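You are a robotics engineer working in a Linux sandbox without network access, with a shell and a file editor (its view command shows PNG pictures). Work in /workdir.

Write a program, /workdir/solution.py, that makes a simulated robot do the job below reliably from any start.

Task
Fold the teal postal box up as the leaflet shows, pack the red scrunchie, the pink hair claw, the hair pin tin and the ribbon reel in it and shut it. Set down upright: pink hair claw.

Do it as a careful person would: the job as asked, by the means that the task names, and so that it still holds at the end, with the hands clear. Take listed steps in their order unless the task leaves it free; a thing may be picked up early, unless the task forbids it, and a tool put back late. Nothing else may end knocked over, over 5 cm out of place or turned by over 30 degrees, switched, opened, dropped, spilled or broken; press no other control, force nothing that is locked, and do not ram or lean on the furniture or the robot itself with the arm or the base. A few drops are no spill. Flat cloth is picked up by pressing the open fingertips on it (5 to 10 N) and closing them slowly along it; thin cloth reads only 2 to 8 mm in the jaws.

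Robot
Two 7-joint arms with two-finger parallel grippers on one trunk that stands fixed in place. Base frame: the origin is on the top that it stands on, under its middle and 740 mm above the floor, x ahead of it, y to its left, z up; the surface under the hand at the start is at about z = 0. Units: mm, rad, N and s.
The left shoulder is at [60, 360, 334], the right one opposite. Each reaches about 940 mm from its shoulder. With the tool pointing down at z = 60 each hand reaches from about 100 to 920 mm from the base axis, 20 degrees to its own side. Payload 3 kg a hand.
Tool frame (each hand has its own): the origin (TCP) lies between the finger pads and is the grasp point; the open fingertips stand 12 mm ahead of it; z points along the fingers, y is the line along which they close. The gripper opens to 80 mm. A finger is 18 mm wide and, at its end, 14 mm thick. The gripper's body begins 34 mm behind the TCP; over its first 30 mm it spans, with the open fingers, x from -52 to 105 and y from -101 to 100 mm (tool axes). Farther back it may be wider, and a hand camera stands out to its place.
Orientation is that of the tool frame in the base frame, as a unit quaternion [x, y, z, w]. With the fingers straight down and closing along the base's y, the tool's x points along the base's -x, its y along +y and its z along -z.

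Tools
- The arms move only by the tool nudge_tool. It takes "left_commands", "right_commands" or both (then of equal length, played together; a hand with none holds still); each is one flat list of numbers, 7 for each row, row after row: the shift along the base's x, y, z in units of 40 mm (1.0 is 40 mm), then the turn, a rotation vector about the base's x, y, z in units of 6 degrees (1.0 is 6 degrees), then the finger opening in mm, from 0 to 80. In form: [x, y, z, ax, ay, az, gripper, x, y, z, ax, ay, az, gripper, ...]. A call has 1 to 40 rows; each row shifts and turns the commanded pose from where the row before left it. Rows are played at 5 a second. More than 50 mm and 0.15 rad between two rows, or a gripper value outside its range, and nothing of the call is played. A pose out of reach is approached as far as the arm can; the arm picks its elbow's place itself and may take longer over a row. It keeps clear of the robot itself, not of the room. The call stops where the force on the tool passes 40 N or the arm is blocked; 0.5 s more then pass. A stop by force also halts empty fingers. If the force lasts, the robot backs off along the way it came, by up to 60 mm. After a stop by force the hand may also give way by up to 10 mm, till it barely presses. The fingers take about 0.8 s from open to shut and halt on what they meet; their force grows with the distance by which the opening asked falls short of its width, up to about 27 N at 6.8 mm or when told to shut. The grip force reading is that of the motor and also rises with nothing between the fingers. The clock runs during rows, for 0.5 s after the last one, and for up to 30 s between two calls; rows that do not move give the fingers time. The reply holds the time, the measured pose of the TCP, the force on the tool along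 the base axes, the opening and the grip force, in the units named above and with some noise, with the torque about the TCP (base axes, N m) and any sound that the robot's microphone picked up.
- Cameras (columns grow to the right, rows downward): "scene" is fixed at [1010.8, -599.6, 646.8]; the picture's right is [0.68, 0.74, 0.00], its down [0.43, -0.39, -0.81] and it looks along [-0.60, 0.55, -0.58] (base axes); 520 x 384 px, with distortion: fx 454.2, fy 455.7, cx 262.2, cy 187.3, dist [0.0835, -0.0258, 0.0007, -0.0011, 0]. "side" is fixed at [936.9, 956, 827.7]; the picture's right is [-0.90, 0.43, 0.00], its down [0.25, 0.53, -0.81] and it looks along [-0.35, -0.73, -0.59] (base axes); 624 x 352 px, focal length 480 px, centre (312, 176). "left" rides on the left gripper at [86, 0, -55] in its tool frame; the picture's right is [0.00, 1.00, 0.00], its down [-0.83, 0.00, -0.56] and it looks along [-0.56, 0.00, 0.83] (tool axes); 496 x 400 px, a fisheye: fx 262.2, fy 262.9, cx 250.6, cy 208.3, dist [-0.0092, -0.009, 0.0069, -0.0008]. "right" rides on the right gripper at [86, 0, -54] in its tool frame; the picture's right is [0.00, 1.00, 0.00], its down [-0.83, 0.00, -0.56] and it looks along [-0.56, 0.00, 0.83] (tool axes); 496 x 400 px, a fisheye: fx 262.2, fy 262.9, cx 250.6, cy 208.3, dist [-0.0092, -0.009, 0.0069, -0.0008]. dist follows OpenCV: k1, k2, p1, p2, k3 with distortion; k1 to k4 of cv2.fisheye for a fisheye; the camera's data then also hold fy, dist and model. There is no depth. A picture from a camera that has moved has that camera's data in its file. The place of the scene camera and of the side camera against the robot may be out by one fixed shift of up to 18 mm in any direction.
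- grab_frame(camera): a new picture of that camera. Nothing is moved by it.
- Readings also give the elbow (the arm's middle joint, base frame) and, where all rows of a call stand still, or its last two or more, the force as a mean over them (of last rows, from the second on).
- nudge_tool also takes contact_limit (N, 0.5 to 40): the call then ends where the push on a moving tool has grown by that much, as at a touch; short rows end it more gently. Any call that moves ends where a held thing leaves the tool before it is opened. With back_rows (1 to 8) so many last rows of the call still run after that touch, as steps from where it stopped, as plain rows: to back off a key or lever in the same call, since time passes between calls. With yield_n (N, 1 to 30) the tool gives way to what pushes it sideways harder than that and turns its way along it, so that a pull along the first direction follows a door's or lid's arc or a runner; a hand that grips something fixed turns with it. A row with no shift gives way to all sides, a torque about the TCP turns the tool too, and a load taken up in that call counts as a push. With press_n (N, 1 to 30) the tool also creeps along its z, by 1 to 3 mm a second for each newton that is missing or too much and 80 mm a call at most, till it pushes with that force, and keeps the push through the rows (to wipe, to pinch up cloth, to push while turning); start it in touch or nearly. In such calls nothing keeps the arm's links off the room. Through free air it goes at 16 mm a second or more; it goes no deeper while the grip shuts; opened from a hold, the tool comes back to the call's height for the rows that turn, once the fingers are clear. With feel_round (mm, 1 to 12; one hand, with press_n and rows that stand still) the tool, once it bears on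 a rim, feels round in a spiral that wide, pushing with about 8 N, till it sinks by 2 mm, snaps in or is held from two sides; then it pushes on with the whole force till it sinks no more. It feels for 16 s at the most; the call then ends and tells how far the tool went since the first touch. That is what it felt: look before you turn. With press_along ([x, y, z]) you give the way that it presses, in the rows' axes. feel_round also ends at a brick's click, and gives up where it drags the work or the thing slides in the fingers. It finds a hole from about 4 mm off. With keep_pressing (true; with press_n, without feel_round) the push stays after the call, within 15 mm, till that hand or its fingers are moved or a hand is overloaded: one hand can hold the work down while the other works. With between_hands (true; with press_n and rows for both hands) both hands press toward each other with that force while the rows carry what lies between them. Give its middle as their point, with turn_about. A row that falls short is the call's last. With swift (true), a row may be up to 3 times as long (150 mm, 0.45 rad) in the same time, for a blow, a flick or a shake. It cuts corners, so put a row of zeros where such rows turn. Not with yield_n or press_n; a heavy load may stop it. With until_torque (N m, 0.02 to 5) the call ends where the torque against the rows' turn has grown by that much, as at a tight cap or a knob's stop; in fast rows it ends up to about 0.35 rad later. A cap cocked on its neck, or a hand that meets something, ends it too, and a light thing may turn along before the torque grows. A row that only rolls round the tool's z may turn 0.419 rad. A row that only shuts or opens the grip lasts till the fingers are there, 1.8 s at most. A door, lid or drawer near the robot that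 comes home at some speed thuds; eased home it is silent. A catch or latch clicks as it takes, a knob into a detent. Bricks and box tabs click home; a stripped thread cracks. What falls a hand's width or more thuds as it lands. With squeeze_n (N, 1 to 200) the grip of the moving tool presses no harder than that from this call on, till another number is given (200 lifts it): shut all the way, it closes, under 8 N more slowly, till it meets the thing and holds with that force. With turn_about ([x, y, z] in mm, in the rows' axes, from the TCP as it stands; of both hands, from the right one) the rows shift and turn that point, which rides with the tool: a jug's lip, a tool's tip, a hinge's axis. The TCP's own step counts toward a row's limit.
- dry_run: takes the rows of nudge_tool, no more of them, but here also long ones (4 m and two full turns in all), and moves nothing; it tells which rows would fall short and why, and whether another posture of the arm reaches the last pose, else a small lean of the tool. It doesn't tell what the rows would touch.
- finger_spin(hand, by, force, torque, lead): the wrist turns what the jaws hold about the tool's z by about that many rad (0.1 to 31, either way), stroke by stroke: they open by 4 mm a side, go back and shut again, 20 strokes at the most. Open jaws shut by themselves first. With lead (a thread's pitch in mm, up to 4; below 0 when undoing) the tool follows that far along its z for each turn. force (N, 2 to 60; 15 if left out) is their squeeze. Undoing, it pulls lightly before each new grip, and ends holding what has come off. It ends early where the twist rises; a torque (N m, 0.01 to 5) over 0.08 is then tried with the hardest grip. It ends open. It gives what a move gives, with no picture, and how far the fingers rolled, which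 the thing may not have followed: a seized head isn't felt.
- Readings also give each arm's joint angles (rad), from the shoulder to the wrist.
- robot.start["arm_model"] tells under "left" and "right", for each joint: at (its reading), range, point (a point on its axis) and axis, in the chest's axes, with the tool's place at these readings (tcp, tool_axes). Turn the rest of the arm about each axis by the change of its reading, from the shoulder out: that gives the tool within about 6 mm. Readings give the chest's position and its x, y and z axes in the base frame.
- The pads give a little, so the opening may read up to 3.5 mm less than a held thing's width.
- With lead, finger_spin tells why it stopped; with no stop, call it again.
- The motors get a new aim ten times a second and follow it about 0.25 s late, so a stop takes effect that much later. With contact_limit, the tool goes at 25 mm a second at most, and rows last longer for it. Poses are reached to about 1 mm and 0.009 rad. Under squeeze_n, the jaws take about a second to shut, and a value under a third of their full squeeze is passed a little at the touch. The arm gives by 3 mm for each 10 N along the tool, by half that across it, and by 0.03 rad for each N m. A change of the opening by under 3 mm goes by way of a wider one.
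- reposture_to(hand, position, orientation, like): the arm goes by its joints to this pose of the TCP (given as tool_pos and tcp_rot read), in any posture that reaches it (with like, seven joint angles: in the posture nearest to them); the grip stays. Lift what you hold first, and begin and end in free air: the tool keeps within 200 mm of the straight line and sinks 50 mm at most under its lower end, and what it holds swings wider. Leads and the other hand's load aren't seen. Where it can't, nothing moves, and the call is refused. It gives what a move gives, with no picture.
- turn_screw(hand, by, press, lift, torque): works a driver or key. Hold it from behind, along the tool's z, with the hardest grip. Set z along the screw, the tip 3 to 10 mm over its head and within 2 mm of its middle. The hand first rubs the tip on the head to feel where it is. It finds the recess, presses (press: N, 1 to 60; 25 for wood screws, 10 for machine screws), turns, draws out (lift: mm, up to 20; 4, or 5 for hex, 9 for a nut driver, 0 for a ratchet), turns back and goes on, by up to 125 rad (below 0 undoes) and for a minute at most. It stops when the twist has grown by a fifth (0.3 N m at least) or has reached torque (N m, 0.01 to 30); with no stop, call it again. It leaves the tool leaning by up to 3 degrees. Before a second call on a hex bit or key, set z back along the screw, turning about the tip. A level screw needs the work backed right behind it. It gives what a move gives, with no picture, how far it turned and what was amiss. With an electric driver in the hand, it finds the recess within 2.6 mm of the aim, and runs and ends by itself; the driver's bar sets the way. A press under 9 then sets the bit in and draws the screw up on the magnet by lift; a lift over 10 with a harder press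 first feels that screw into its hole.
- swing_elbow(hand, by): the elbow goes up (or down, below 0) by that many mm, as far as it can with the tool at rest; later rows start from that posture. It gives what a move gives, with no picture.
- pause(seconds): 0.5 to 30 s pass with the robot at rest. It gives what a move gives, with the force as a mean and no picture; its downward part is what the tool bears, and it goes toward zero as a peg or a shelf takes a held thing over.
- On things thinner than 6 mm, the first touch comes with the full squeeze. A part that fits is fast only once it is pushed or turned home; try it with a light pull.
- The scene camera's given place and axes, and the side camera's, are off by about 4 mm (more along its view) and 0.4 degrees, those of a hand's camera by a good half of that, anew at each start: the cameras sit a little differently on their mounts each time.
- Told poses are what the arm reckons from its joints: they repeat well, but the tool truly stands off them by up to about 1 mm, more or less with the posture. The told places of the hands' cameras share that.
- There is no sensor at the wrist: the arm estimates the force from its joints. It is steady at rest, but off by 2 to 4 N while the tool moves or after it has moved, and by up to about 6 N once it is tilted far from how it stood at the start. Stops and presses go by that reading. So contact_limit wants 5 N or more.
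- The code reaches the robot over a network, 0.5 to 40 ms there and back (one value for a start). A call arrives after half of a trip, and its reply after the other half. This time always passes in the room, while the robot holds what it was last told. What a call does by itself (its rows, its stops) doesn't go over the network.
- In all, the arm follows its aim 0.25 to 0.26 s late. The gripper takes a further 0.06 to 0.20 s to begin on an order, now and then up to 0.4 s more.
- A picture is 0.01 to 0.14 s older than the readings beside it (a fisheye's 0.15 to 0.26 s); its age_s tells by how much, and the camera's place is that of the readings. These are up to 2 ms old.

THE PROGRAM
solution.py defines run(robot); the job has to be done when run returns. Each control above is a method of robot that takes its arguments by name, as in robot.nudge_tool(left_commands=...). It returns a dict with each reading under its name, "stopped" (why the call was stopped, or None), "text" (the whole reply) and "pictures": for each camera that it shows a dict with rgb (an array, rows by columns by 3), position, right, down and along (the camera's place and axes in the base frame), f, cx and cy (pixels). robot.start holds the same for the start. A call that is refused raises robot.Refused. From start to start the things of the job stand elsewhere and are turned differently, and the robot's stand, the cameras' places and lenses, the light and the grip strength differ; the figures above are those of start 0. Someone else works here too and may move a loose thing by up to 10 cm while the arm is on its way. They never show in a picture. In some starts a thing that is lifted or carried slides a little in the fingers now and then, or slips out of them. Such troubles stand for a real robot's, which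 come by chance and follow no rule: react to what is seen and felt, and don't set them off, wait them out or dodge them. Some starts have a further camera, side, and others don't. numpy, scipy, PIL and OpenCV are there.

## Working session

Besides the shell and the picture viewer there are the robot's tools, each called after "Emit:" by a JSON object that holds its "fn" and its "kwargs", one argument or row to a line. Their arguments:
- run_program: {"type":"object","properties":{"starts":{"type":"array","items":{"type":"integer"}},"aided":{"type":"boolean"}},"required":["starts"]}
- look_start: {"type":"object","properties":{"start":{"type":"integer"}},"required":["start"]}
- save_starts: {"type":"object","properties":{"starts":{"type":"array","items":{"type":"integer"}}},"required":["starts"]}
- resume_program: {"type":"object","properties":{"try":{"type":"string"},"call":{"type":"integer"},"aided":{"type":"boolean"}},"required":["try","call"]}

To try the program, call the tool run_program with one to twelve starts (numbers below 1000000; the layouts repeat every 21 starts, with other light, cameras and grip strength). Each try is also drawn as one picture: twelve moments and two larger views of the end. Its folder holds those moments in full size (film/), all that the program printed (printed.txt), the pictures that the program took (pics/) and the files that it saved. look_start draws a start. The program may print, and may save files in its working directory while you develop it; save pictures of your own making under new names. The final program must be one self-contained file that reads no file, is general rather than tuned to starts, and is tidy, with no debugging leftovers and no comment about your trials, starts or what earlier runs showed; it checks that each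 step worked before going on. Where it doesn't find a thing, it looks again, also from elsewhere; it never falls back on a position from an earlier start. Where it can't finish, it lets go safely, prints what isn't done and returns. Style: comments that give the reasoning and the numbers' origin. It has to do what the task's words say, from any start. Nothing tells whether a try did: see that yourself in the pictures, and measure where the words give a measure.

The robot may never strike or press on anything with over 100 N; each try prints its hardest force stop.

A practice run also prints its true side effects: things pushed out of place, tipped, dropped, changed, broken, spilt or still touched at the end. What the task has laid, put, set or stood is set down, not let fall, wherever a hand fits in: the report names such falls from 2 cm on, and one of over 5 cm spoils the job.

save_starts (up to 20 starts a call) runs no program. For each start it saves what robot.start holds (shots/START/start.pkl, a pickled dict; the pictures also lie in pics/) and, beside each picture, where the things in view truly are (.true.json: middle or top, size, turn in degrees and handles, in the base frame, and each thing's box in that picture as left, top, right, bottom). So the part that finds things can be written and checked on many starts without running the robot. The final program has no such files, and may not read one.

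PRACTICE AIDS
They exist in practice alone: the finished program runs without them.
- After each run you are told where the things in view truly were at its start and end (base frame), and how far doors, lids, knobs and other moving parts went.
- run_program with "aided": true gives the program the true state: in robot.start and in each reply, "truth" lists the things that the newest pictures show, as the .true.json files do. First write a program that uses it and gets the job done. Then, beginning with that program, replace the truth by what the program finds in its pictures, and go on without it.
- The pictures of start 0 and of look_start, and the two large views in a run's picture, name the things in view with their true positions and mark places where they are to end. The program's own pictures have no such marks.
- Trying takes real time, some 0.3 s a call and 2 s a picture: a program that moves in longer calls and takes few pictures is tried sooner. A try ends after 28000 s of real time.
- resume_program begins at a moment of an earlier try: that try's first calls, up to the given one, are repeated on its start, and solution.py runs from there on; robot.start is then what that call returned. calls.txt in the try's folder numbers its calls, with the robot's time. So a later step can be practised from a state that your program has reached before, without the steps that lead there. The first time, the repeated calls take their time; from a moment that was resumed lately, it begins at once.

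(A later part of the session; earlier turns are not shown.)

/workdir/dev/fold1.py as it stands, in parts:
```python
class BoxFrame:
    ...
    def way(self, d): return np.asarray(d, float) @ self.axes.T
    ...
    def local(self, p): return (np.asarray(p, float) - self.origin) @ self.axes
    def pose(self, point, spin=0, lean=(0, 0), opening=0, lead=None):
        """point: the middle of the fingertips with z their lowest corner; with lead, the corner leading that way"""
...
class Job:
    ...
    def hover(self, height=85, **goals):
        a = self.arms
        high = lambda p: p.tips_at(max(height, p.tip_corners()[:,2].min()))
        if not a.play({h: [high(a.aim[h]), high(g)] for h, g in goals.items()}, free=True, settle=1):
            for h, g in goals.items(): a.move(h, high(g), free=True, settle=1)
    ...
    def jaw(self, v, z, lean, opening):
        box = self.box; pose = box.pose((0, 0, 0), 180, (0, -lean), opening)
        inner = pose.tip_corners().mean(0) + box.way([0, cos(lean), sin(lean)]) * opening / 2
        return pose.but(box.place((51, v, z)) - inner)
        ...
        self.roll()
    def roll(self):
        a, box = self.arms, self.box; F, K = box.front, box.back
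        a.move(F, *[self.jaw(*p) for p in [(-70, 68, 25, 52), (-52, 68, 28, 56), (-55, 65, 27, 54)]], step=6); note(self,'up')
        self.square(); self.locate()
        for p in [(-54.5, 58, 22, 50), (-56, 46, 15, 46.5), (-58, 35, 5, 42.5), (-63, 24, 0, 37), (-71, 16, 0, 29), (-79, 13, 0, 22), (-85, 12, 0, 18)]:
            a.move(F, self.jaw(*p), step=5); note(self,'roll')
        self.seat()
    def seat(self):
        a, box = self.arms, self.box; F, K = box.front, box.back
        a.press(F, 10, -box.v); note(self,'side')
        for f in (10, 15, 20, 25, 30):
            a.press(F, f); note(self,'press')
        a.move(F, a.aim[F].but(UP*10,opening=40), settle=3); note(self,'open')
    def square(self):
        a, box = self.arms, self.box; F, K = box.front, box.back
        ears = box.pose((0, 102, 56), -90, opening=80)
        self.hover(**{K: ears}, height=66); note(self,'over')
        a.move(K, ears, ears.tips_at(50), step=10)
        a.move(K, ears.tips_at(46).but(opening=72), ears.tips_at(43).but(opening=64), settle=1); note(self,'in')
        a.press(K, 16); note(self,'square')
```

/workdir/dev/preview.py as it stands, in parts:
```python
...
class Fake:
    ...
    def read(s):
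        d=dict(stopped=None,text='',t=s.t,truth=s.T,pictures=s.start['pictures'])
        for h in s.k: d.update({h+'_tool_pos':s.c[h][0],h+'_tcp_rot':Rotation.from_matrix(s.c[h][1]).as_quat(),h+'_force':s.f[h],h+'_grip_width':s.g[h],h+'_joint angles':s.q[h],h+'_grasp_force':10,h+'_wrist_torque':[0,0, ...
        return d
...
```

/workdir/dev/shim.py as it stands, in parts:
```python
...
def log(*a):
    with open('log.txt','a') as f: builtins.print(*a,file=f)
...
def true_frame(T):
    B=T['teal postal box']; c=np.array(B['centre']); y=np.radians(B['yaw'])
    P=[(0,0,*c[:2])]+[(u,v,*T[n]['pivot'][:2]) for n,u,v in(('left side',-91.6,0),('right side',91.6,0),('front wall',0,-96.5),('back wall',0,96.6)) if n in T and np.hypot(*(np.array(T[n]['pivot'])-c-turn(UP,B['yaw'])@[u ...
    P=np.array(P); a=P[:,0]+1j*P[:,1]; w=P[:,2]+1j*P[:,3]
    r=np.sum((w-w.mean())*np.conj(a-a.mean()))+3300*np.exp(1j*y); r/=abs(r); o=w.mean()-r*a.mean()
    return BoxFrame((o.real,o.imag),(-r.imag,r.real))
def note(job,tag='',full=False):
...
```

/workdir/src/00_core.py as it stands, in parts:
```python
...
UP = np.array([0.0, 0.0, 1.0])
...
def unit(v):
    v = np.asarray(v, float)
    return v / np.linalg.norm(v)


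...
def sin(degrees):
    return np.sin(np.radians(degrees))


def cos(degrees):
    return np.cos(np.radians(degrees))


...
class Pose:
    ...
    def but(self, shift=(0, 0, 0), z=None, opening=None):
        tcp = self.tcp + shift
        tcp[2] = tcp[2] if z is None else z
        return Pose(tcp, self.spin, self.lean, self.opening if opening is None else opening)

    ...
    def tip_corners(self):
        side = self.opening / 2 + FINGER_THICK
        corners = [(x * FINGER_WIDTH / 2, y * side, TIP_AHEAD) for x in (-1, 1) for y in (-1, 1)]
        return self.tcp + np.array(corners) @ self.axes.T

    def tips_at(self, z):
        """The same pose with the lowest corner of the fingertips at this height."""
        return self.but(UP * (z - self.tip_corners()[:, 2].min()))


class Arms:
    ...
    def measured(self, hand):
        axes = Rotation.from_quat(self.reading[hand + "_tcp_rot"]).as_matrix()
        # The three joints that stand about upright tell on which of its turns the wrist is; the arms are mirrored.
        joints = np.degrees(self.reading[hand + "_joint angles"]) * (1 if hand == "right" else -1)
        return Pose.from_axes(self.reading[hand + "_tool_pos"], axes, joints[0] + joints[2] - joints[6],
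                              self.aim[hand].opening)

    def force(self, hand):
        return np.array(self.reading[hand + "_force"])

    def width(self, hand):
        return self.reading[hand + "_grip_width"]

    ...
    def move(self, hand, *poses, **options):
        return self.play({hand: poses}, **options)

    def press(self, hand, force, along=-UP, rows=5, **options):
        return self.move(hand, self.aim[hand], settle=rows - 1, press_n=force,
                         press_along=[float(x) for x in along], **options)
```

Emit:
{"fn": "resume_program", "kwargs": {
  "try": "031_start4",
  "call": 93,
  "aided": true
}}

```text
start 4: the program ran to its end; ended at 232 s after 19 calls; force stops 0; side effects: post box inner is still touched; post box right back ear is still touched; post box left back ear is still touched; post box roll is still touched; picture: runs/037_start4/film.png
truly, at the start (base frame, mm): teal postal box middle [526.0, 61.0, 2.0], turned 5.0 degrees; red scrunchie middle [495.0, -223.0, 14.0], its own corners [[517.0, -240.0, 14.0], [516.0, -204.0, 13.0], [472.0, -204.0, 13.0], [471.0, -238.0, 14.0]], 73% lying open; teal postal box inside top [526.0, 63.0, 3.0], turned 5.0 degrees; pink hair claw middle [491.0, -305.0, 19.0], turned 87.0 degrees; hair pin tin middle [401.0, -301.0, 14.0], turned 87.0 degrees; ribbon reel middle [405.0, -219.0, 15.0], turned 87.0 degrees; teal postal box right side middle [642.0, 71.0, 2.0], turned to 0.0 degrees (shut 90.0, open 0.0); teal postal box right back ear middle [632.0, 191.0, 2.0], turned to 0.0 degrees (shut 90.0, open 0.0); teal postal box back wall middle [516.0, 182.0, 2.0], turned to -0.0 degrees (shut 90.0, open 0.0); teal postal box right front ear middle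 [652.0, -51.0, 2.0], turned to -0.0 degrees (shut 90.0, open 0.0); teal postal box front wall middle [536.0, -60.0, 2.0], turned to -0.0 degrees (shut 90.0, open 0.0); order tray middle [448.0, -262.0, 6.0], turned 87.0 degrees; teal postal box right lid wing middle [612.0, 310.0, 2.0], turned to 0.0 degrees (shut 90.0, open 0.0); teal postal box wall top middle [539.0, -87.0, 2.0], turned to -0.0 degrees (shut 90.0, open 0.0); teal postal box left side middle [411.0, 52.0, 2.0], turned to 0.0 degrees (shut 90.0, open 0.0); teal postal box lid middle [507.0, 298.0, 2.0], turned to 0.0 degrees (shut 90.0, open 0.0)
truly, at the end (base frame, mm): teal postal box middle [529.0, 48.0, 2.0], turned 3.0 degrees; red scrunchie middle [495.0, -223.0, 14.0], its own corners [[517.0, -240.0, 14.0], [516.0, -204.0, 13.0], [472.0, -204.0, 13.0], [471.0, -238.0, 14.0]], 73% lying open; teal postal box inside top [528.0, 50.0, 3.0], turned 3.0 degrees; pink hair claw middle [491.0, -305.0, 19.0], turned 87.0 degrees; hair pin tin middle [401.0, -301.0, 14.0], turned 87.0 degrees; ribbon reel middle [405.0, -219.0, 15.0], turned 87.0 degrees; teal postal box right front ear middle [597.0, -41.0, 27.0], turned to 89.4 degrees (shut 90.0, open 0.0); teal postal box front wall middle [534.0, -49.0, 26.0], turned to 88.0 degrees (shut 90.0, open 0.0); teal postal box inner wall middle [533.0, -32.0, 36.0], turned to 109.3 degrees (shut 90.0, open 0.0); teal postal box back wall middle [522.0, 170.0, 2.0], turned to 0.0 degrees (shut 90.0, open 0.0); teal postal box wall top middle [534.0, -48.0, 53.0], turned to 36.9 degrees (shut 90.0, open 0.0); teal postal box right back ear middle [591.0, 158.0, 27.0], turned to 63.3 degrees (shut 90.0, open 0.0); teal postal box left back ear middle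 [455.0, 150.0, 27.0], turned to 63.3 degrees (shut 90.0, open 0.0); teal postal box right side middle [621.0, 54.0, 26.0], turned to 87.3 degrees (shut 90.0, open 0.0); teal postal box left front ear middle [471.0, -48.0, 27.0], turned to 89.4 degrees (shut 90.0, open 0.0); teal postal box lid middle [515.0, 285.0, 2.0], turned to -0.0 degrees (shut 90.0, open 0.0)
truly, parts that move: teal postal box right side turns from 90 (shut) to 0 (open) degrees: 0 at the start, 0 to 87.9 on the way, 87.3 at the end; teal postal box right back ear turns from 90 (shut) to 0 (open) degrees: 0 at the start, 0 to 78.4 on the way, 63.3 at the end; teal postal box back wall turns from 90 (shut) to 0 (open) degrees: -0 at the start, -0 to 0.2 on the way, 0 at the end; teal postal box right front ear turns from 90 (shut) to 0 (open) degrees: -0 at the start, -0 to 90.1 on the way, 89.4 at the end; teal postal box front wall turns from 90 (shut) to 0 (open) degrees: -0 at the start, -0 to 90.5 on the way, 88 at the end; teal postal box right lid wing turns from 90 (shut) to 0 (open) degrees: 0 at the start, 0 to 0 on the way, 0 at the end; teal postal box wall top turns from 90 (shut) to 0 (open) degrees: -0 at the start, -0 to 47.1 on the way, 36.9 at the end; teal postal box left side turns from 90 (shut) to 0 (open) degrees: 0 at the start, 0 to 85.8 on the way, 85.8 at the end
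```

```bash
cd /workdir; dev/log
```

```text
#1 t206 up box 528 62 3.8 LS79 RS79 LFE90 RFE90 LBE78 RBE78 FW88 WT21 IW63 |F 50 -79 52.2 f -1 2 4 g54 |K -8 72 3.4 f -3 7 20 g80
#2 t210 over box 528 62 3.8 IW64 |F 50 -79 51.8 f -0 2 6 g54 |K -3 102 57.9 f -1 0 -0 g80
#4 t212 in box 528 62 3.8 LS82 RS81 |F 50 -79 51.8 f 0 2 4 g54 |K 1 102 47.1 f -3 4 10 g63
#5 t214 square box 528 62 3.8 LS84 |F 50 -79 51.9 f 1 2 4 g54 |K 1 102 45.5 f -5 2 15 g61
#6 t215 roll box 528 62 3.8 WT22 IW71 |F 50 -78 48.1 f -1 3 2 g51 |K 1 102 45.4 f -6 4 15 g61
#7 t216 roll box 528 62 3.7 FW89 IW87 |F 50 -79 39.1 f -4 1 3 g47 |K 1 102 45.5 f -5 3 15 g61
#8 t217 roll box 528 62 3.7 RS82 IW100 |F 51 -79 34.1 f -0 3 5 g43 |K 1 102 45.5 f -4 1 10 g61
#9 t218 roll box 528 62 3.7 WT24 IW107 |F 51 -79 29.8 f -3 3 15 g38 |K 1 102 44.6 f -3 1 12 g61
#10 t219 roll box 528 62 3.7 LS85 RS85 WT30 IW112 |F 51 -82 23.1 f -3 5 19 g32 |K 1 103 43.7 f -2 3 9 g60
#11 t220 roll box 528 61 3.8 LS86 RS86 LBE76 RBE75 WT38 IW115 |F 51 -86 18.5 f 0 8 16 g26 |K 1 104 43.2 f -2 4 8 g60
#12 t221 roll box 528 57 3.7 RS87 LBE71 RBE71 FW90 WT47 IW118 |F 51 -89 13.3 f -1 3 7 g19 |K 1 107 42.9 f -1 3 7 g62
  STOP 13 stopped in row 4 (right hand): the held thing left the tool
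#13 t223 side box 528 51 3.3 RS88 LBE64 RBE63 WT40 IW124 |F 51 -88 11.0 f -2 -0 3 g19 |K 1 113 43.3 f -1 0 0 g64
#14 t224 press box 528 51 3.3 WT42 |F 51 -88 10.2 f -0 1 8 g19 |K 1 112 43.3 f -2 0 -0 g64
#15 t226 press box 528 51 3.3 IW124 |F 51 -88 10.2 f -3 -1 15 g19 |K 1 112 43.3 f -2 0 -1 g64
#16 t227 press box 528 51 3.3  |F 51 -88 10.1 f -4 -2 20 g19 |K 1 112 43.3 f -2 0 -1 g64
#17 t229 press box 528 51 3.3 WT44 IW121 |F 52 -88 9.9 f -6 -3 24 g20 |K 1 112 43.3 f -1 1 -1 g64
#18 t230 press box 528 51 3.3 WT46 IW119 |F 52 -88 9.8 f -7 -4 30 g20 |K 1 112 43.4 f -1 1 -1 g64
#19 t232 open box 529 48 3.3 FW88 WT37 IW109 |F 52 -84 10.7 f -2 2 12 g40 |K 1 115 43.4 f -0 0 -0 g64
```

```bash
cd /workdir; python3 - <<'E'
s=open('dev/fold1.py').read()
i=s.index("    def seat(self):")
s=s[:i]+'''    def seat(self):
        a, box = self.arms, self.box; F, K = box.front, box.back
        a.move(F, self.jaw(-93.2, 12, 0, 0), settle=3); note(self,'shut')
        a.move(F, a.aim[F].but(box.way([0,-2.5,-2.5]), opening=14), settle=1); note(self,'side')
        for f in (10, 15, 20, 25, 30):
            a.press(F, f); note(self,'press')
        a.move(F, a.aim[F].but(box.way([0,2.5,0]),opening=0), settle=3); note(self,'shut')
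        a.move(F, a.aim[F].but(opening=14), settle=3); note(self,'14')
        a.move(F, a.aim[F].but(UP*10,opening=40), settle=3); note(self,'open')
    def square(self):
        a, box = self.arms, self.box; F, K = box.front, box.back
        ears = box.pose((0, 102, 56), -90, opening=80)
        self.hover(**{K: ears}, height=66); note(self,'over')
        a.move(K, ears, ears.tips_at(53), step=10, settle=1)
        a.press(K, 12); note(self,'on')
        on = a.aim[K]
        a.move(K, *[on.but(-UP * 1.3 * i, opening=80 - 4 * i) for i in range(1, 5)], settle=1); note(self,'in')
        a.press(K, 18); note(self,'square')
'''
s=s.replace(", (-85, 12, 0, 18)]","]")
open('dev/fold1.py','w').write(s)
E
dev/mk <<'E'
    job.roll()
E
```

```text
(no output)
```

Emit:
{"fn": "resume_program", "kwargs": {
  "try": "031_start4",
  "call": 93,
  "aided": true
}}

```text
start 4: the program ran to its end; ended at 239 s after 22 calls; force stops 0; side effects: post box inner is still touched; post box right back ear is still touched; post box left back ear is still touched; post box roll is still touched; picture: runs/038_start4/film.png
truly, at the start (base frame, mm): teal postal box middle [526.0, 61.0, 2.0], turned 5.0 degrees; red scrunchie middle [495.0, -223.0, 14.0], its own corners [[517.0, -240.0, 14.0], [516.0, -204.0, 13.0], [472.0, -204.0, 13.0], [471.0, -238.0, 14.0]], 73% lying open; teal postal box inside top [526.0, 63.0, 3.0], turned 5.0 degrees; pink hair claw middle [491.0, -305.0, 19.0], turned 87.0 degrees; hair pin tin middle [401.0, -301.0, 14.0], turned 87.0 degrees; ribbon reel middle [405.0, -219.0, 15.0], turned 87.0 degrees; teal postal box right side middle [642.0, 71.0, 2.0], turned to 0.0 degrees (shut 90.0, open 0.0); teal postal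 box right back ear middle [632.0, 191.0, 2.0], turned to 0.0 degrees (shut 90.0, open 0.0); teal postal box back wall middle [516.0, 182.0, 2.0], turned to -0.0 degrees (shut 90.0, open 0.0); teal postal box right front ear middle [652.0, -51.0, 2.0], turned to -0.0 degrees (shut 90.0, open 0.0); teal postal box front wall middle [536.0, -60.0, 2.0], turned to -0.0 degrees (shut 90.0, open 0.0); order tray middle [448.0, -262.0, 6.0], turned 87.0 degrees; teal postal box right lid wing middle [612.0, 310.0, 2.0], turned to 0.0 degrees (shut 90.0, open 0.0); teal postal box wall top middle [539.0, -87.0, 2.0], turned to -0.0 degrees (shut 90.0, open 0.0); teal postal box left side middle [411.0, 52.0, 2.0], turned to 0.0 degrees (shut 90.0, open 0.0); teal postal box lid middle [507.0, 298.0, 2.0], turned to 0.0 degrees (shut 90.0, open 0.0)
truly, at the end (base frame, mm): teal postal box middle [529.0, 61.0, 1.0], turned 4.0 degrees; red scrunchie middle [495.0, -223.0, 14.0], its own corners [[517.0, -240.0, 14.0], [516.0, -204.0, 13.0], [472.0, -204.0, 13.0], [471.0, -238.0, 14.0]], 73% lying open; teal postal box inside top [529.0, 62.0, 3.0], turned 4.0 degrees; pink hair claw middle [491.0, -305.0, 19.0], turned 87.0 degrees; hair pin tin middle [401.0, -301.0, 14.0], turned 87.0 degrees; ribbon reel middle [405.0, -219.0, 15.0], turned 87.0 degrees; teal postal box right front ear middle [596.0, -29.0, 25.0], turned to 89.9 degrees (shut 90.0, open 0.0); teal postal box front wall middle [535.0, -36.0, 26.0], turned to 90.4 degrees (shut 90.0, open 0.0); teal postal box inner wall middle [534.0, -21.0, 31.0], turned to 98.1 degrees (shut 90.0, open 0.0); teal postal box back wall middle [521.0, 182.0, 2.0], turned to 0.2 degrees (shut 90.0, open 0.0); teal postal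 box wall top middle [535.0, -32.0, 52.0], turned to 61.2 degrees (shut 90.0, open 0.0); teal postal box right back ear middle [587.0, 164.0, 25.0], turned to 76.6 degrees (shut 90.0, open 0.0); teal postal box left back ear middle [459.0, 156.0, 25.0], turned to 76.2 degrees (shut 90.0, open 0.0); teal postal box right side middle [620.0, 66.0, 26.0], turned to 91.8 degrees (shut 90.0, open 0.0); teal postal box left front ear middle [474.0, -36.0, 25.0], turned to 89.9 degrees (shut 90.0, open 0.0); teal postal box left side middle [439.0, 55.0, 26.0], turned to 91.8 degrees (shut 90.0, open 0.0)
truly, parts that move: teal postal box right side turns from 90 (shut) to 0 (open) degrees: 0 at the start, 0 to 91.9 on the way, 91.8 at the end; teal postal box right back ear turns from 90 (shut) to 0 (open) degrees: 0 at the start, 0 to 79 on the way, 76.6 at the end; teal postal box back wall turns from 90 (shut) to 0 (open) degrees: -0 at the start, -0 to 0.3 on the way, 0.2 at the end; teal postal box right front ear turns from 90 (shut) to 0 (open) degrees: -0 at the start, -0 to 90.2 on the way, 89.9 at the end; teal postal box front wall turns from 90 (shut) to 0 (open) degrees: -0 at the start, -0 to 90.7 on the way, 90.4 at the end; teal postal box right lid wing turns from 90 (shut) to 0 (open) degrees: 0 at the start, 0 to 0 on the way, 0 at the end; teal postal box wall top turns from 90 (shut) to 0 (open) degrees: -0 at the start, -0 to 69.5 on the way, 61.2 at the end; teal postal box left side turns from 90 (shut) to 0 (open) degrees: 0 at the start, 0 to 92 on the way, 91.8 at the end
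```

```bash
cd /workdir; dev/log
```

```text
#1 t206 up box 528 62 3.8 LS79 RS79 LFE90 RFE90 LBE78 RBE78 FW88 WT21 IW63 |F 50 -79 52.2 f -1 2 4 g54 |K -8 72 3.4 f -3 7 20 g80
#2 t210 over box 528 62 3.8 IW64 |F 50 -79 51.8 f -0 2 6 g54 |K -3 102 57.9 f -1 0 -0 g80
#4 t213 on box 528 62 3.8 LS81 |F 50 -79 51.8 f 0 2 4 g54 |K 1 102 50.0 f -4 3 14 g78
#5 t215 in box 528 62 3.8 LS90 RS89 RBE79 |F 50 -79 51.9 f 1 3 4 g54 |K 0 102 43.3 f -4 1 8 g62
#6 t216 square box 528 62 3.8 LS92 RS91 |F 50 -79 51.9 f -0 2 3 g54 |K 1 102 40.0 f -6 1 19 g61
#7 t218 roll box 528 62 3.7 WT22 IW71 |F 50 -77 48.0 f -1 1 4 g51 |K 0 102 40.0 f -5 2 17 g61
#8 t219 roll box 528 62 3.8 IW87 |F 50 -79 39.2 f -1 4 3 g47 |K 1 102 40.7 f -7 1 18 g60
#9 t220 roll box 528 62 3.8 FW89 IW103 |F 50 -80 32.3 f -2 3 5 g42 |K -0 102 40.2 f -7 2 18 g60
#10 t221 roll box 528 62 3.8 FW88 IW119 |F 50 -82 23.8 f 0 2 5 g36 |K 0 102 40.6 f -7 2 18 g60
#11 t222 roll box 528 62 3.8 FW90 WT20 IW132 |F 50 -84 15.4 f 1 3 4 g28 |K 0 102 40.2 f -6 3 17 g60
#12 t223 roll box 528 62 3.7 FW91 WT24 IW135 |F 50 -87 13.7 f -0 6 5 g22 |K 0 102 39.8 f -4 2 16 g61
#13 t224 shut box 528 61 3.7 RBE77 WT47 IW127 |F 49 -92 10.3 f -2 2 3 g12 |K 1 103 39.6 f -5 2 16 g61
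#14 t226 side box 529 61 3.4 LBE77 WT44 |F 50 -91 9.9 f -1 7 4 g16 |K -0 103 39.7 f -5 2 15 g61
#15 t228 press box 529 61 3.3 WT45 |F 50 -91 9.9 f -1 6 10 g15 |K -0 103 39.7 f -4 2 15 g61
#16 t229 press box 529 61 3.3 RBE76 WT46 IW126 |F 50 -91 9.8 f -3 5 14 g15 |K -0 103 39.7 f -4 3 15 g61
#17 t230 press box 529 61 3.5 WT47 |F 50 -91 9.7 f -4 3 19 g15 |K 0 103 39.7 f -3 3 15 g61
#18 t232 press box 529 60 3.5 WT50 IW123 |F 50 -91 9.5 f -6 2 24 g15 |K 0 104 39.8 f -3 2 15 g61
#19 t234 press box 529 60 3.5 FW90 WT69 IW104 |F 51 -91 8.0 f -8 0 30 g15 |K 0 104 39.9 f -3 2 16 g62
#20 t235 shut box 529 61 3.6 IW111 |F 51 -93 8.0 f -11 -10 31 g9 |K -0 104 39.9 f -2 2 16 g62
#21 t237 14 box 529 61 3.6 IW109 |F 51 -92 8.0 f -7 -6 28 g14 |K 0 104 39.9 f -1 2 16 g62
#22 t238 open box 529 61 3.6 WT61 IW98 |F 51 -92 8.8 f 0 -1 5 g40 |K 0 103 39.9 f -3 2 17 g62
```

```bash
cd /workdir; cat >> dev/shim.py <<'E'
def tab(job,tag=''):
    T=job.robot.T; f,w,i=[T[n]['now'] for n in('front wall','wall top','inner wall')]; d=lambda a:np.array([-cos(a),sin(a)])
    p=np.array([-96.5,1.5])+49*d(f)+6.8*d(f+w)+50.2*d(f+w+i); h=job.box.front; fr=true_frame(T)
    log('#%d'%job.robot.n,tag,'FW%.1f WT%.1f IW%.1f tab %.1f %.1f'%(f,w,i,*p),'|F %.1f %.1f %.1f f %.0f %.0f %.0f g%.1f %.0fN'%(*fr.local(job.arms.measured(h).tip_corners().mean(0)),*job.arms.force(h)@fr.axes,job.arms.width(h),job.arms.reading[h+'_grasp_force']))
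E
dev/mk <<'E'
    job.robot.strict=False; tab(job,'start')
    for g in (9,6,3,0,3,6,9):
        a.move(F,a.aim[F].but(opening=g),settle=3); tab(job,'g%d'%g)
    a.move(F,a.aim[F].but(opening=6),settle=3); tab(job,'g6')
    for k in range(3):
        a.move(F,a.aim[F].but(box.way([-0.4,0,-0.8])),settle=3); tab(job,'deeper')
E
```

```text
(no output)
```

Emit:
{"fn": "resume_program", "kwargs": {
  "try": "038_start4",
  "call": 112,
  "aided": true
}}

```text
start 4: the program ran to its end; ended at 252 s after 11 calls; force stops 0; side effects: post box front is still touched; post box inner is still touched; post box right back ear is still touched; post box left back ear is still touched; post box roll is still touched; picture: runs/039_start4/film.png
truly, at the start (base frame, mm): teal postal box middle [526.0, 61.0, 2.0], turned 5.0 degrees; red scrunchie middle [495.0, -223.0, 14.0], its own corners [[517.0, -240.0, 14.0], [516.0, -204.0, 13.0], [472.0, -204.0, 13.0], [471.0, -238.0, 14.0]], 73% lying open; teal postal box inside top [526.0, 63.0, 3.0], turned 5.0 degrees; pink hair claw middle [491.0, -305.0, 19.0], turned 87.0 degrees; hair pin tin middle [401.0, -301.0, 14.0], turned 87.0 degrees; ribbon reel middle [405.0, -219.0, 15.0], turned 87.0 degrees; teal postal box right side middle [642.0, 71.0, 2.0], turned to 0.0 degrees (shut 90.0, open 0.0); teal postal box right back ear middle [632.0, 191.0, 2.0], turned to 0.0 degrees (shut 90.0, open 0.0); teal postal box back wall middle [516.0, 182.0, 2.0], turned to -0.0 degrees (shut 90.0, open 0.0); teal postal box right front ear middle [652.0, -51.0, 2.0], turned to -0.0 degrees (shut 90.0, open 0.0); teal postal box front wall middle [536.0, -60.0, 2.0], turned to -0.0 degrees (shut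 90.0, open 0.0); order tray middle [448.0, -262.0, 6.0], turned 87.0 degrees; teal postal box right lid wing middle [612.0, 310.0, 2.0], turned to 0.0 degrees (shut 90.0, open 0.0); teal postal box wall top middle [539.0, -87.0, 2.0], turned to -0.0 degrees (shut 90.0, open 0.0); teal postal box left side middle [411.0, 52.0, 2.0], turned to 0.0 degrees (shut 90.0, open 0.0); teal postal box lid middle [507.0, 298.0, 2.0], turned to 0.0 degrees (shut 90.0, open 0.0)
truly, at the end (base frame, mm): teal postal box middle [529.0, 60.0, 1.0], turned 4.0 degrees; red scrunchie middle [495.0, -223.0, 14.0], its own corners [[517.0, -240.0, 14.0], [516.0, -204.0, 13.0], [472.0, -204.0, 13.0], [471.0, -238.0, 14.0]], 73% lying open; teal postal box inside top [529.0, 62.0, 3.0], turned 4.0 degrees; pink hair claw middle [491.0, -305.0, 19.0], turned 87.0 degrees; hair pin tin middle [401.0, -301.0, 14.0], turned 87.0 degrees; ribbon reel middle [405.0, -219.0, 15.0], turned 87.0 degrees; teal postal box right front ear middle [596.0, -29.0, 25.0], turned to 89.7 degrees (shut 90.0, open 0.0); teal postal box front wall middle [535.0, -36.0, 26.0], turned to 90.2 degrees (shut 90.0, open 0.0); teal postal box inner wall middle [535.0, -30.0, 29.0], turned to 113.5 degrees (shut 90.0, open 0.0); teal postal box back wall middle [521.0, 181.0, 2.0], turned to 0.2 degrees (shut 90.0, open 0.0); teal postal box wall top middle [535.0, -33.0, 52.0], turned to 66.3 degrees (shut 90.0, open 0.0); teal postal box right back ear middle [587.0, 164.0, 25.0], turned to 76.0 degrees (shut 90.0, open 0.0); teal postal box left back ear middle [459.0, 156.0, 25.0], turned to 75.7 degrees (shut 90.0, open 0.0); teal postal box right side middle [620.0, 66.0, 26.0], turned to 91.8 degrees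 (shut 90.0, open 0.0); teal postal box left front ear middle [474.0, -37.0, 25.0], turned to 89.7 degrees (shut 90.0, open 0.0); teal postal box left side middle [439.0, 55.0, 26.0], turned to 91.8 degrees (shut 90.0, open 0.0)
truly, parts that move: teal postal box right side turns from 90 (shut) to 0 (open) degrees: 0 at the start, 0 to 91.9 on the way, 91.8 at the end; teal postal box right back ear turns from 90 (shut) to 0 (open) degrees: 0 at the start, 0 to 79 on the way, 76 at the end; teal postal box back wall turns from 90 (shut) to 0 (open) degrees: -0 at the start, -0 to 0.3 on the way, 0.2 at the end; teal postal box right front ear turns from 90 (shut) to 0 (open) degrees: -0 at the start, -0 to 90.2 on the way, 89.7 at the end; teal postal box front wall turns from 90 (shut) to 0 (open) degrees: -0 at the start, -0 to 90.7 on the way, 90.2 at the end; teal postal box right lid wing turns from 90 (shut) to 0 (open) degrees: 0 at the start, 0 to 0 on the way, 0 at the end; teal postal box wall top turns from 90 (shut) to 0 (open) degrees: -0 at the start, -0 to 69.8 on the way, 66.3 at the end; teal postal box left side turns from 90 (shut) to 0 (open) degrees: 0 at the start, 0 to 92 on the way, 91.8 at the end
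```

```bash
cd /workdir; dev/log
```

```text
#0 start FW89.6 WT68.8 IW104.0 tab -83.9 3.2 |F 50.7 -90.5 8.2 f -8 0 30 g15.0 3N
#1 g9 FW89.7 WT69.8 IW107.1 tab -87.4 2.8 |F 50.5 -92.3 7.8 f -8 -2 28 g11.6 9N
#2 g6 FW89.9 WT69.4 IW109.2 tab -88.9 2.7 |F 50.6 -92.9 7.8 f -8 -3 29 g10.3 15N
#3 g3 FW90.0 WT69.5 IW110.5 tab -90.1 2.7 |F 50.6 -93.6 8.0 f -6 -3 27 g9.1 21N
#4 g0 FW90.0 WT69.4 IW110.6 tab -90.1 2.7 |F 50.7 -93.6 8.0 f -7 -1 25 g9.1 21N
#5 g3 FW90.0 WT68.9 IW111.1 tab -90.2 2.7 |F 50.6 -93.7 8.2 f -1 -0 -0 g9.1 22N
#6 g6 FW90.1 WT68.3 IW111.7 tab -90.2 2.8 |F 50.7 -93.7 8.3 f -3 -0 6 g9.1 10N
#7 g9 FW90.3 WT62.0 IW116.6 tab -89.3 3.5 |F 50.8 -93.1 8.6 f -3 2 4 g9.9 2N
#8 g6 FW90.4 WT62.2 IW117.4 tab -90.1 3.4 |F 50.8 -93.5 8.6 f -3 -0 4 g9.1 13N
#9 deeper FW90.3 WT64.0 IW115.7 tab -90.1 3.2 |F 50.9 -93.4 8.2 f -8 -3 31 g9.1 13N
#10 deeper FW90.3 WT64.9 IW114.9 tab -90.2 3.2 |F 50.9 -93.4 8.1 f -7 -3 31 g9.1 14N
#11 deeper FW90.2 WT66.3 IW113.6 tab -90.2 3.0 |F 51.1 -93.3 8.2 f -6 -3 34 g9.1 12N
```

```bash
cd /workdir; dev/mk <<'E'
    job.robot.strict=False; tab(job,'start')
    d=unit(box.way([0,0.4,-1]))
    a.aim[F]=a.aim[F].but(opening=20)
    for f in (15,20,25,30,30):
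        a.press(F,f,d); tab(job,'diag%d'%f)
    for k in range(4):
        a.move(F,a.aim[F].but(d*0.7),settle=2); tab(job,'deeper')
E
```

```text
(no output)
```

Emit:
{"fn": "resume_program", "kwargs": {
  "try": "038_start4",
  "call": 107,
  "aided": true
}}

```text
start 4: the program ran to its end; ended at 238 s after 9 calls; force stops 1, the hardest at 40 N; side effects: post box front is still touched; post box inner is still touched; post box right back ear is still touched; post box left back ear is still touched; post box roll is still touched; picture: runs/040_start4/film.png
truly, at the start (base frame, mm): teal postal box middle [526.0, 61.0, 2.0], turned 5.0 degrees; red scrunchie middle [495.0, -223.0, 14.0], its own corners [[517.0, -240.0, 14.0], [516.0, -204.0, 13.0], [472.0, -204.0, 13.0], [471.0, -238.0, 14.0]], 73% lying open; teal postal box inside top [526.0, 63.0, 3.0], turned 5.0 degrees; pink hair claw middle [491.0, -305.0, 19.0], turned 87.0 degrees; hair pin tin middle [401.0, -301.0, 14.0], turned 87.0 degrees; ribbon reel middle [405.0, -219.0, 15.0], turned 87.0 degrees; teal postal box right side middle [642.0, 71.0, 2.0], turned to 0.0 degrees (shut 90.0, open 0.0); teal postal box right back ear middle [632.0, 191.0, 2.0], turned to 0.0 degrees (shut 90.0, open 0.0); teal postal box back wall middle [516.0, 182.0, 2.0], turned to -0.0 degrees (shut 90.0, open 0.0); teal postal box right front ear middle [652.0, -51.0, 2.0], turned to -0.0 degrees (shut 90.0, open 0.0); teal postal box front wall middle [536.0, -60.0, 2.0], turned to -0.0 degrees (shut 90.0, open 0.0); order tray middle [448.0, -262.0, 6.0], turned 87.0 degrees; teal postal box right lid wing middle [612.0, 310.0, 2.0], turned to 0.0 degrees (shut 90.0,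 open 0.0); teal postal box wall top middle [539.0, -87.0, 2.0], turned to -0.0 degrees (shut 90.0, open 0.0); teal postal box left side middle [411.0, 52.0, 2.0], turned to 0.0 degrees (shut 90.0, open 0.0); teal postal box lid middle [507.0, 298.0, 2.0], turned to 0.0 degrees (shut 90.0, open 0.0)
truly, at the end (base frame, mm): teal postal box middle [530.0, 59.0, 2.0], turned 4.0 degrees; red scrunchie middle [495.0, -223.0, 14.0], its own corners [[517.0, -240.0, 14.0], [516.0, -204.0, 13.0], [472.0, -204.0, 13.0], [471.0, -238.0, 14.0]], 73% lying open; teal postal box inside top [530.0, 60.0, 3.0], turned 4.0 degrees; pink hair claw middle [491.0, -305.0, 19.0], turned 87.0 degrees; hair pin tin middle [401.0, -301.0, 14.0], turned 87.0 degrees; ribbon reel middle [405.0, -219.0, 15.0], turned 87.0 degrees; teal postal box right front ear middle [597.0, -31.0, 26.0], turned to 89.6 degrees (shut 90.0, open 0.0); teal postal box inner wall middle [535.0, -26.0, 31.0], turned to 105.5 degrees (shut 90.0, open 0.0); teal postal box front wall middle [536.0, -38.0, 26.0], turned to 89.5 degrees (shut 90.0, open 0.0); teal postal box back wall middle [522.0, 180.0, 2.0], turned to 0.1 degrees (shut 90.0, open 0.0); teal postal box wall top middle [536.0, -35.0, 52.0], turned to 60.1 degrees (shut 90.0, open 0.0); teal postal box right back ear middle [588.0, 163.0, 26.0], turned to 74.5 degrees (shut 90.0, open 0.0); teal postal box left back ear middle [459.0, 155.0, 25.0], turned to 74.2 degrees (shut 90.0, open 0.0); teal postal box right side middle [621.0, 64.0, 26.0], turned to 90.7 degrees (shut 90.0, open 0.0); teal postal box left front ear middle [474.0, -38.0, 26.0], turned to 89.6 degrees (shut 90.0, open 0.0); teal postal box lid middle [515.0, 295.0,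 2.0], turned to -0.1 degrees (shut 90.0, open 0.0)
truly, parts that move: teal postal box right side turns from 90 (shut) to 0 (open) degrees: 0 at the start, 0 to 91.9 on the way, 90.7 at the end; teal postal box right back ear turns from 90 (shut) to 0 (open) degrees: 0 at the start, 0 to 79 on the way, 74.5 at the end; teal postal box back wall turns from 90 (shut) to 0 (open) degrees: -0 at the start, -0 to 0.3 on the way, 0.1 at the end; teal postal box right front ear turns from 90 (shut) to 0 (open) degrees: -0 at the start, -0 to 90.2 on the way, 89.6 at the end; teal postal box front wall turns from 90 (shut) to 0 (open) degrees: -0 at the start, -0 to 90.7 on the way, 89.5 at the end; teal postal box right lid wing turns from 90 (shut) to 0 (open) degrees: 0 at the start, 0 to 0 on the way, 0 at the end; teal postal box wall top turns from 90 (shut) to 0 (open) degrees: -0 at the start, -0 to 67.7 on the way, 60.1 at the end; teal postal box left side turns from 90 (shut) to 0 (open) degrees: 0 at the start, 0 to 92 on the way, 91.8 at the end
```

```bash
cd /workdir; dev/log
```

```text
#0 start FW90.7 WT44.0 IW127.3 tab -84.1 5.6 |F 50.2 -91.3 10.0 f -1 7 4 g15.6 2N
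#1 diag15 FW90.5 WT45.1 IW124.0 tab -82.2 5.9 |F 50.9 -91.4 9.9 f -4 -0 18 g19.8 1N
#2 diag20 FW90.5 WT47.2 IW121.9 tab -82.0 5.7 |F 51.2 -91.0 9.9 f -5 -1 20 g19.8 1N
#3 diag25 FW90.5 WT56.9 IW111.9 tab -81.0 4.8 |F 50.7 -90.6 9.2 f -7 -2 25 g19.8 1N
#4 diag30 FW90.5 WT65.7 IW102.6 tab -80.1 4.0 |F 51.2 -89.3 8.3 f -10 -5 31 g19.8 1N
#5 diag30 FW90.4 WT66.4 IW101.9 tab -80.1 4.0 |F 51.3 -89.2 8.2 f -10 -5 30 g19.8 1N
#6 deeper FW90.4 WT67.2 IW101.1 tab -80.0 3.9 |F 51.2 -89.1 8.2 f -10 -6 34 g19.8 0N
#7 deeper FW90.3 WT67.7 IW100.6 tab -80.0 3.8 |F 51.3 -89.0 8.1 f -10 -6 33 g19.8 1N
  STOP 8 stopped in row 2 (right hand): the force on the tool passed its limit at 40 N 
#8 deeper FW89.4 WT60.1 IW105.5 tab -78.2 5.5 |F 51.5 -88.0 9.0 f -3 -1 10 g20.5 2N
#9 deeper FW89.5 WT60.1 IW105.5 tab -78.2 5.4 |F 51.6 -88.0 9.0 f -3 -1 9 g20.5 2N
```

```bash
cd /workdir; dev/mk <<'E'
    job.robot.strict=False; tab(job,'start')
    a.move(K,a.aim[K].but(UP*10,opening=72),a.aim[K].but(UP*40,opening=80),free=True); note(job,'off')
    a.move(F, job.jaw(-93.2, 13, 0, 0), settle=3); tab(job,'shut')
    d=unit(box.way([0,0.15,-1]))
    a.aim[F]=a.aim[F].but(opening=13)
    for f in (15,20,25,30):
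        a.press(F,f,d); tab(job,'diag%d'%f)
    for g in (9,6,3):
        a.aim[F]=a.aim[F].but(opening=g); a.press(F,30,d,rows=8); tab(job,'g%d'%g)
    for k in range(3):
        a.move(F,a.aim[F].but(d*0.7),settle=2); tab(job,'deeper')
    note(job)
E
```

```text
(no output)
```

Emit:
{"fn": "resume_program", "kwargs": {
  "try": "038_start4",
  "call": 105,
  "aided": true
}}

```text
start 4: the program ran to its end; ended at 246 s after 12 calls; force stops 0; side effects: post box front is still touched; post box inner is still touched; post box roll is still touched; picture: runs/041_start4/film.png
truly, at the start (base frame, mm): teal postal box middle [526.0, 61.0, 2.0], turned 5.0 degrees; red scrunchie middle [495.0, -223.0, 14.0], its own corners [[517.0, -240.0, 14.0], [516.0, -204.0, 13.0], [472.0, -204.0, 13.0], [471.0, -238.0, 14.0]], 73% lying open; teal postal box inside top [526.0, 63.0, 3.0], turned 5.0 degrees; pink hair claw middle [491.0, -305.0, 19.0], turned 87.0 degrees; hair pin tin middle [401.0, -301.0, 14.0], turned 87.0 degrees; ribbon reel middle [405.0, -219.0, 15.0], turned 87.0 degrees; teal postal box right side middle [642.0, 71.0, 2.0], turned to 0.0 degrees (shut 90.0, open 0.0); teal postal box right back ear middle [632.0, 191.0, 2.0], turned to 0.0 degrees (shut 90.0, open 0.0); teal postal box back wall middle [516.0, 182.0, 2.0], turned to -0.0 degrees (shut 90.0, open 0.0); teal postal box right front ear middle [652.0, -51.0, 2.0], turned to -0.0 degrees (shut 90.0, open 0.0); teal postal box front wall middle [536.0, -60.0, 2.0], turned to -0.0 degrees (shut 90.0, open 0.0); order tray middle [448.0, -262.0, 6.0], turned 87.0 degrees; teal postal box right lid wing middle [612.0, 310.0, 2.0], turned to 0.0 degrees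 (shut 90.0, open 0.0); teal postal box wall top middle [539.0, -87.0, 2.0], turned to -0.0 degrees (shut 90.0, open 0.0); teal postal box left side middle [411.0, 52.0, 2.0], turned to 0.0 degrees (shut 90.0, open 0.0); teal postal box lid middle [507.0, 298.0, 2.0], turned to 0.0 degrees (shut 90.0, open 0.0)
truly, at the end (base frame, mm): teal postal box middle [530.0, 60.0, 3.0], turned 5.0 degrees; red scrunchie middle [495.0, -223.0, 14.0], its own corners [[517.0, -240.0, 14.0], [516.0, -204.0, 13.0], [472.0, -204.0, 13.0], [471.0, -238.0, 14.0]], 73% lying open; teal postal box inside top [530.0, 62.0, 4.0], turned 5.0 degrees; pink hair claw middle [491.0, -305.0, 19.0], turned 87.0 degrees; hair pin tin middle [401.0, -301.0, 14.0], turned 87.0 degrees; ribbon reel middle [405.0, -219.0, 15.0], turned 87.0 degrees; teal postal box right front ear middle [601.0, -27.0, 27.0], turned to 89.9 degrees (shut 90.0, open 0.0); teal postal box front wall middle [538.0, -36.0, 26.0], turned to 90.4 degrees (shut 90.0, open 0.0); teal postal box inner wall middle [538.0, -30.0, 30.0], turned to 117.7 degrees (shut 90.0, open 0.0); teal postal box wall top middle [538.0, -33.0, 52.0], turned to 61.9 degrees (shut 90.0, open 0.0); teal postal box back wall middle [519.0, 181.0, 4.0], turned to -1.0 degrees (shut 90.0, open 0.0); teal postal box left back ear middle [454.0, 158.0, 29.0], turned to 65.8 degrees (shut 90.0, open 0.0); teal postal box right back ear middle [587.0, 170.0, 29.0], turned to 67.2 degrees (shut 90.0, open 0.0); teal postal box right side middle [621.0, 68.0, 27.0], turned to 89.0 degrees (shut 90.0, open 0.0); teal postal box left front ear middle [476.0, -38.0, 27.0], turned to 89.9 degrees (shut 90.0, open 0.0); teal postal box left side middle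 [438.0, 52.0, 27.0], turned to 89.0 degrees (shut 90.0, open 0.0)
truly, parts that move: teal postal box right side turns from 90 (shut) to 0 (open) degrees: 0 at the start, 0 to 91.9 on the way, 89 at the end; teal postal box right back ear turns from 90 (shut) to 0 (open) degrees: 0 at the start, 0 to 79 on the way, 67.2 at the end; teal postal box back wall turns from 90 (shut) to 0 (open) degrees: -0 at the start, -1.1 to 0.2 on the way, -1 at the end; teal postal box right front ear turns from 90 (shut) to 0 (open) degrees: -0 at the start, -0 to 90.1 on the way, 89.9 at the end; teal postal box front wall turns from 90 (shut) to 0 (open) degrees: -0 at the start, -0 to 90.7 on the way, 90.4 at the end; teal postal box right lid wing turns from 90 (shut) to 0 (open) degrees: 0 at the start, 0 to 0 on the way, 0 at the end; teal postal box wall top turns from 90 (shut) to 0 (open) degrees: -0 at the start, -0 to 61.9 on the way, 61.9 at the end; teal postal box left side turns from 90 (shut) to 0 (open) degrees: 0 at the start, 0 to 92 on the way, 89 at the end
```

```bash
cd /workdir; dev/log
```

```text
#0 start FW90.6 WT23.5 IW135.0 tab -75.3 9.8 |F 49.9 -86.9 13.6 f -0 6 5 g22.4 3N
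#1 t224 off box 529 58 4.1 LS90 RS90 LFE90 RFE90 LBE66 RBE67 FW90 WT25 IW134 |F 50 -87 12.8 f -1 -0 7 g23 |K -1 106 73.0 f -2 -0 -1 g80
#2 shut FW90.7 WT44.3 IW127.9 tab -84.9 5.5 |F 50.1 -91.1 11.5 f -1 0 7 g13.1 19N
#3 diag15 FW90.5 WT41.9 IW126.5 tab -81.8 6.3 |F 49.9 -89.8 10.2 f -4 -2 16 g16.5 13N
#4 diag20 FW90.5 WT44.6 IW125.0 tab -82.6 5.8 |F 50.1 -90.5 10.0 f -2 -3 19 g15.8 11N
#5 diag25 FW90.5 WT45.7 IW124.4 tab -83.0 5.7 |F 50.3 -90.5 9.8 f -4 -4 24 g15.6 11N
#6 diag30 FW90.5 WT46.4 IW123.9 tab -83.1 5.6 |F 50.4 -90.3 9.7 f -5 -6 30 g15.6 10N
#7 g9 FW90.5 WT52.1 IW122.2 tab -86.1 4.6 |F 50.1 -91.6 9.3 f -7 -5 28 g12.7 12N
#8 g6 FW90.5 WT58.7 IW120.1 tab -89.6 3.8 |F 50.3 -93.2 8.9 f -3 -5 28 g9.9 12N
#9 g3 FW90.5 WT61.0 IW118.6 tab -90.2 3.5 |F 50.4 -93.3 8.5 f -2 -4 30 g9.7 11N
#10 deeper FW90.5 WT61.1 IW118.4 tab -90.1 3.5 |F 50.4 -93.5 8.5 f -2 -3 30 g9.7 11N
#11 deeper FW90.5 WT61.3 IW118.3 tab -90.2 3.5 |F 50.5 -93.4 8.5 f -4 -4 32 g9.7 11N
#12 deeper FW90.4 WT61.9 IW117.7 tab -90.1 3.5 |F 50.3 -93.7 8.4 f -5 -5 34 g9.7 11N
#12 t246  box 530 60 5.2 TILT1 LS89 RS89 WT62 IW118 BW-1 |F 50 -94 8.4 f -5 -5 34 g10 |K 0 104 73.5 f -0 -0 1 g80
```

```bash
cd /workdir; python3 - <<'E'
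s=open('dev/fold1.py').read()
i=s.index("    def roll(self):")
s=s[:i]+'''    def roll(self):
        a, box = self.arms, self.box; F, K = box.front, box.back
        a.move(F, *[self.jaw(*p) for p in [(-70, 68, 25, 52), (-52, 68, 28, 56), (-55, 65, 27, 54)]], step=6); note(self,'up')
        self.square()
        for p in [(-54.5, 58, 22, 50), (-56, 46, 15, 46.5), (-58, 35, 5, 42.5), (-63, 24, 0, 37), (-71, 16, 0, 29), (-79, 13, 0, 21)]:
            a.move(F, self.jaw(*p), step=5); note(self,'roll')
        self.seat()
    def seat(self):
        a, box = self.arms, self.box; F, K = box.front, box.back
        a.move(F, self.jaw(-93.2, 13, 0, 0), settle=3); tab(self,'shut')
        wall = a.measured(F)
        a.move(F, wall.but(-box.v * 6.5, opening=40), settle=1); tab(self,'open')
        a.press(F, 20); tab(self,'20'); a.press(F, 30); tab(self,'30')
        for g in (36,32,28,24,20,16,12):
            a.aim[F] = a.aim[F].but(opening=g); a.press(F, 30, rows=3); tab(self,'g%d'%g)
        a.move(F, a.aim[F].but(UP*10,opening=40), settle=3); note(self,'open')
    def square(self):
        a, box = self.arms, self.box; F, K = box.front, box.back
        ears = box.pose((0, 102, 56), -90, opening=80)
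        self.hover(**{K: ears}, height=66)
        a.move(K, ears, ears.tips_at(53), step=10, settle=1)
        a.press(K, 12)
        on = a.aim[K]
        a.move(K, *[on.but(-UP * 1.5 * i, opening=80 - 4 * i) for i in range(1, 5)], settle=1); note(self,'in')
        a.move(K, a.aim[K].tips_at(66), step=8, free=True)
        hold = box.pose((0, 75, 0), -90, opening=64)
        self.hover(**{K: hold}, height=60); self.hold(K, hold, 18); note(self,'square')
'''
open('dev/fold1.py','w').write(s)
E
dev/mk <<'E'
    job.roll()
E
```

```text
(no output)
```

Emit:
{"fn": "resume_program", "kwargs": {
  "try": "031_start4",
  "call": 93,
  "aided": true
}}

```text
start 4: the program ran to its end; ended at 243 s after 28 calls; force stops 0; side effects: post box is still touched; post box inner is still touched; post box roll is still touched; post box right side is still touched; post box left side is still touched; picture: runs/042_start4/film.png
truly, at the start (base frame, mm): teal postal box middle [526.0, 61.0, 2.0], turned 5.0 degrees; red scrunchie middle [495.0, -223.0, 14.0], its own corners [[517.0, -240.0, 14.0], [516.0, -204.0, 13.0], [472.0, -204.0, 13.0], [471.0, -238.0, 14.0]], 73% lying open; teal postal box inside top [526.0, 63.0, 3.0], turned 5.0 degrees; pink hair claw middle [491.0, -305.0, 19.0], turned 87.0 degrees; hair pin tin middle [401.0, -301.0, 14.0], turned 87.0 degrees; ribbon reel middle [405.0, -219.0, 15.0], turned 87.0 degrees; teal postal box right side middle [642.0, 71.0, 2.0], turned to 0.0 degrees (shut 90.0, open 0.0); teal postal box right back ear middle [632.0, 191.0, 2.0], turned to 0.0 degrees (shut 90.0, open 0.0); teal postal box back wall middle [516.0, 182.0, 2.0], turned to -0.0 degrees (shut 90.0, open 0.0);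 teal postal box right front ear middle [652.0, -51.0, 2.0], turned to -0.0 degrees (shut 90.0, open 0.0); teal postal box front wall middle [536.0, -60.0, 2.0], turned to -0.0 degrees (shut 90.0, open 0.0); order tray middle [448.0, -262.0, 6.0], turned 87.0 degrees; teal postal box right lid wing middle [612.0, 310.0, 2.0], turned to 0.0 degrees (shut 90.0, open 0.0); teal postal box wall top middle [539.0, -87.0, 2.0], turned to -0.0 degrees (shut 90.0, open 0.0); teal postal box left side middle [411.0, 52.0, 2.0], turned to 0.0 degrees (shut 90.0, open 0.0); teal postal box lid middle [507.0, 298.0, 2.0], turned to 0.0 degrees (shut 90.0, open 0.0)
truly, at the end (base frame, mm): teal postal box middle [528.0, 61.0, 1.0], turned 4.0 degrees; red scrunchie middle [495.0, -223.0, 14.0], its own corners [[517.0, -240.0, 14.0], [516.0, -204.0, 13.0], [472.0, -204.0, 13.0], [471.0, -238.0, 14.0]], 73% lying open; teal postal box inside top [528.0, 63.0, 3.0], turned 4.0 degrees; pink hair claw middle [491.0, -305.0, 19.0], turned 87.0 degrees; hair pin tin middle [401.0, -301.0, 14.0], turned 87.0 degrees; ribbon reel middle [405.0, -219.0, 15.0], turned 87.0 degrees; teal postal box right front ear middle [597.0, -28.0, 27.0], turned to 89.5 degrees (shut 90.0, open 0.0); teal postal box back wall middle [520.0, 182.0, 2.0], turned to 0.2 degrees (shut 90.0, open 0.0); teal postal box front wall middle [535.0, -36.0, 26.0], turned to 88.7 degrees (shut 90.0, open 0.0); teal postal box inner wall middle [534.0, -24.0, 30.0], turned to 97.7 degrees (shut 90.0, open 0.0); teal postal box wall top middle [534.0, -33.0, 52.0], turned to 68.6 degrees (shut 90.0, open 0.0); teal postal box right back ear middle [587.0, 164.0, 27.0], turned to 78.0 degrees (shut 90.0, open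 0.0); teal postal box left back ear middle [457.0, 156.0, 27.0], turned to 77.6 degrees (shut 90.0, open 0.0); teal postal box right side middle [620.0, 67.0, 26.0], turned to 88.4 degrees (shut 90.0, open 0.0); teal postal box left front ear middle [471.0, -36.0, 27.0], turned to 89.5 degrees (shut 90.0, open 0.0); teal postal box left side middle [436.0, 55.0, 26.0], turned to 87.9 degrees (shut 90.0, open 0.0)
truly, parts that move: teal postal box right side turns from 90 (shut) to 0 (open) degrees: 0 at the start, 0 to 88.4 on the way, 88.4 at the end; teal postal box right back ear turns from 90 (shut) to 0 (open) degrees: 0 at the start, 0 to 78.6 on the way, 78 at the end; teal postal box back wall turns from 90 (shut) to 0 (open) degrees: -0 at the start, -0 to 0.2 on the way, 0.2 at the end; teal postal box right front ear turns from 90 (shut) to 0 (open) degrees: -0 at the start, -0 to 90.7 on the way, 89.5 at the end; teal postal box front wall turns from 90 (shut) to 0 (open) degrees: -0 at the start, -0 to 90.6 on the way, 88.7 at the end; teal postal box right lid wing turns from 90 (shut) to 0 (open) degrees: 0 at the start, 0 to 0 on the way, 0 at the end; teal postal box wall top turns from 90 (shut) to 0 (open) degrees: -0 at the start, -0 to 71 on the way, 68.6 at the end; teal postal box left side turns from 90 (shut) to 0 (open) degrees: 0 at the start, 0 to 88.1 on the way, 87.9 at the end
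```

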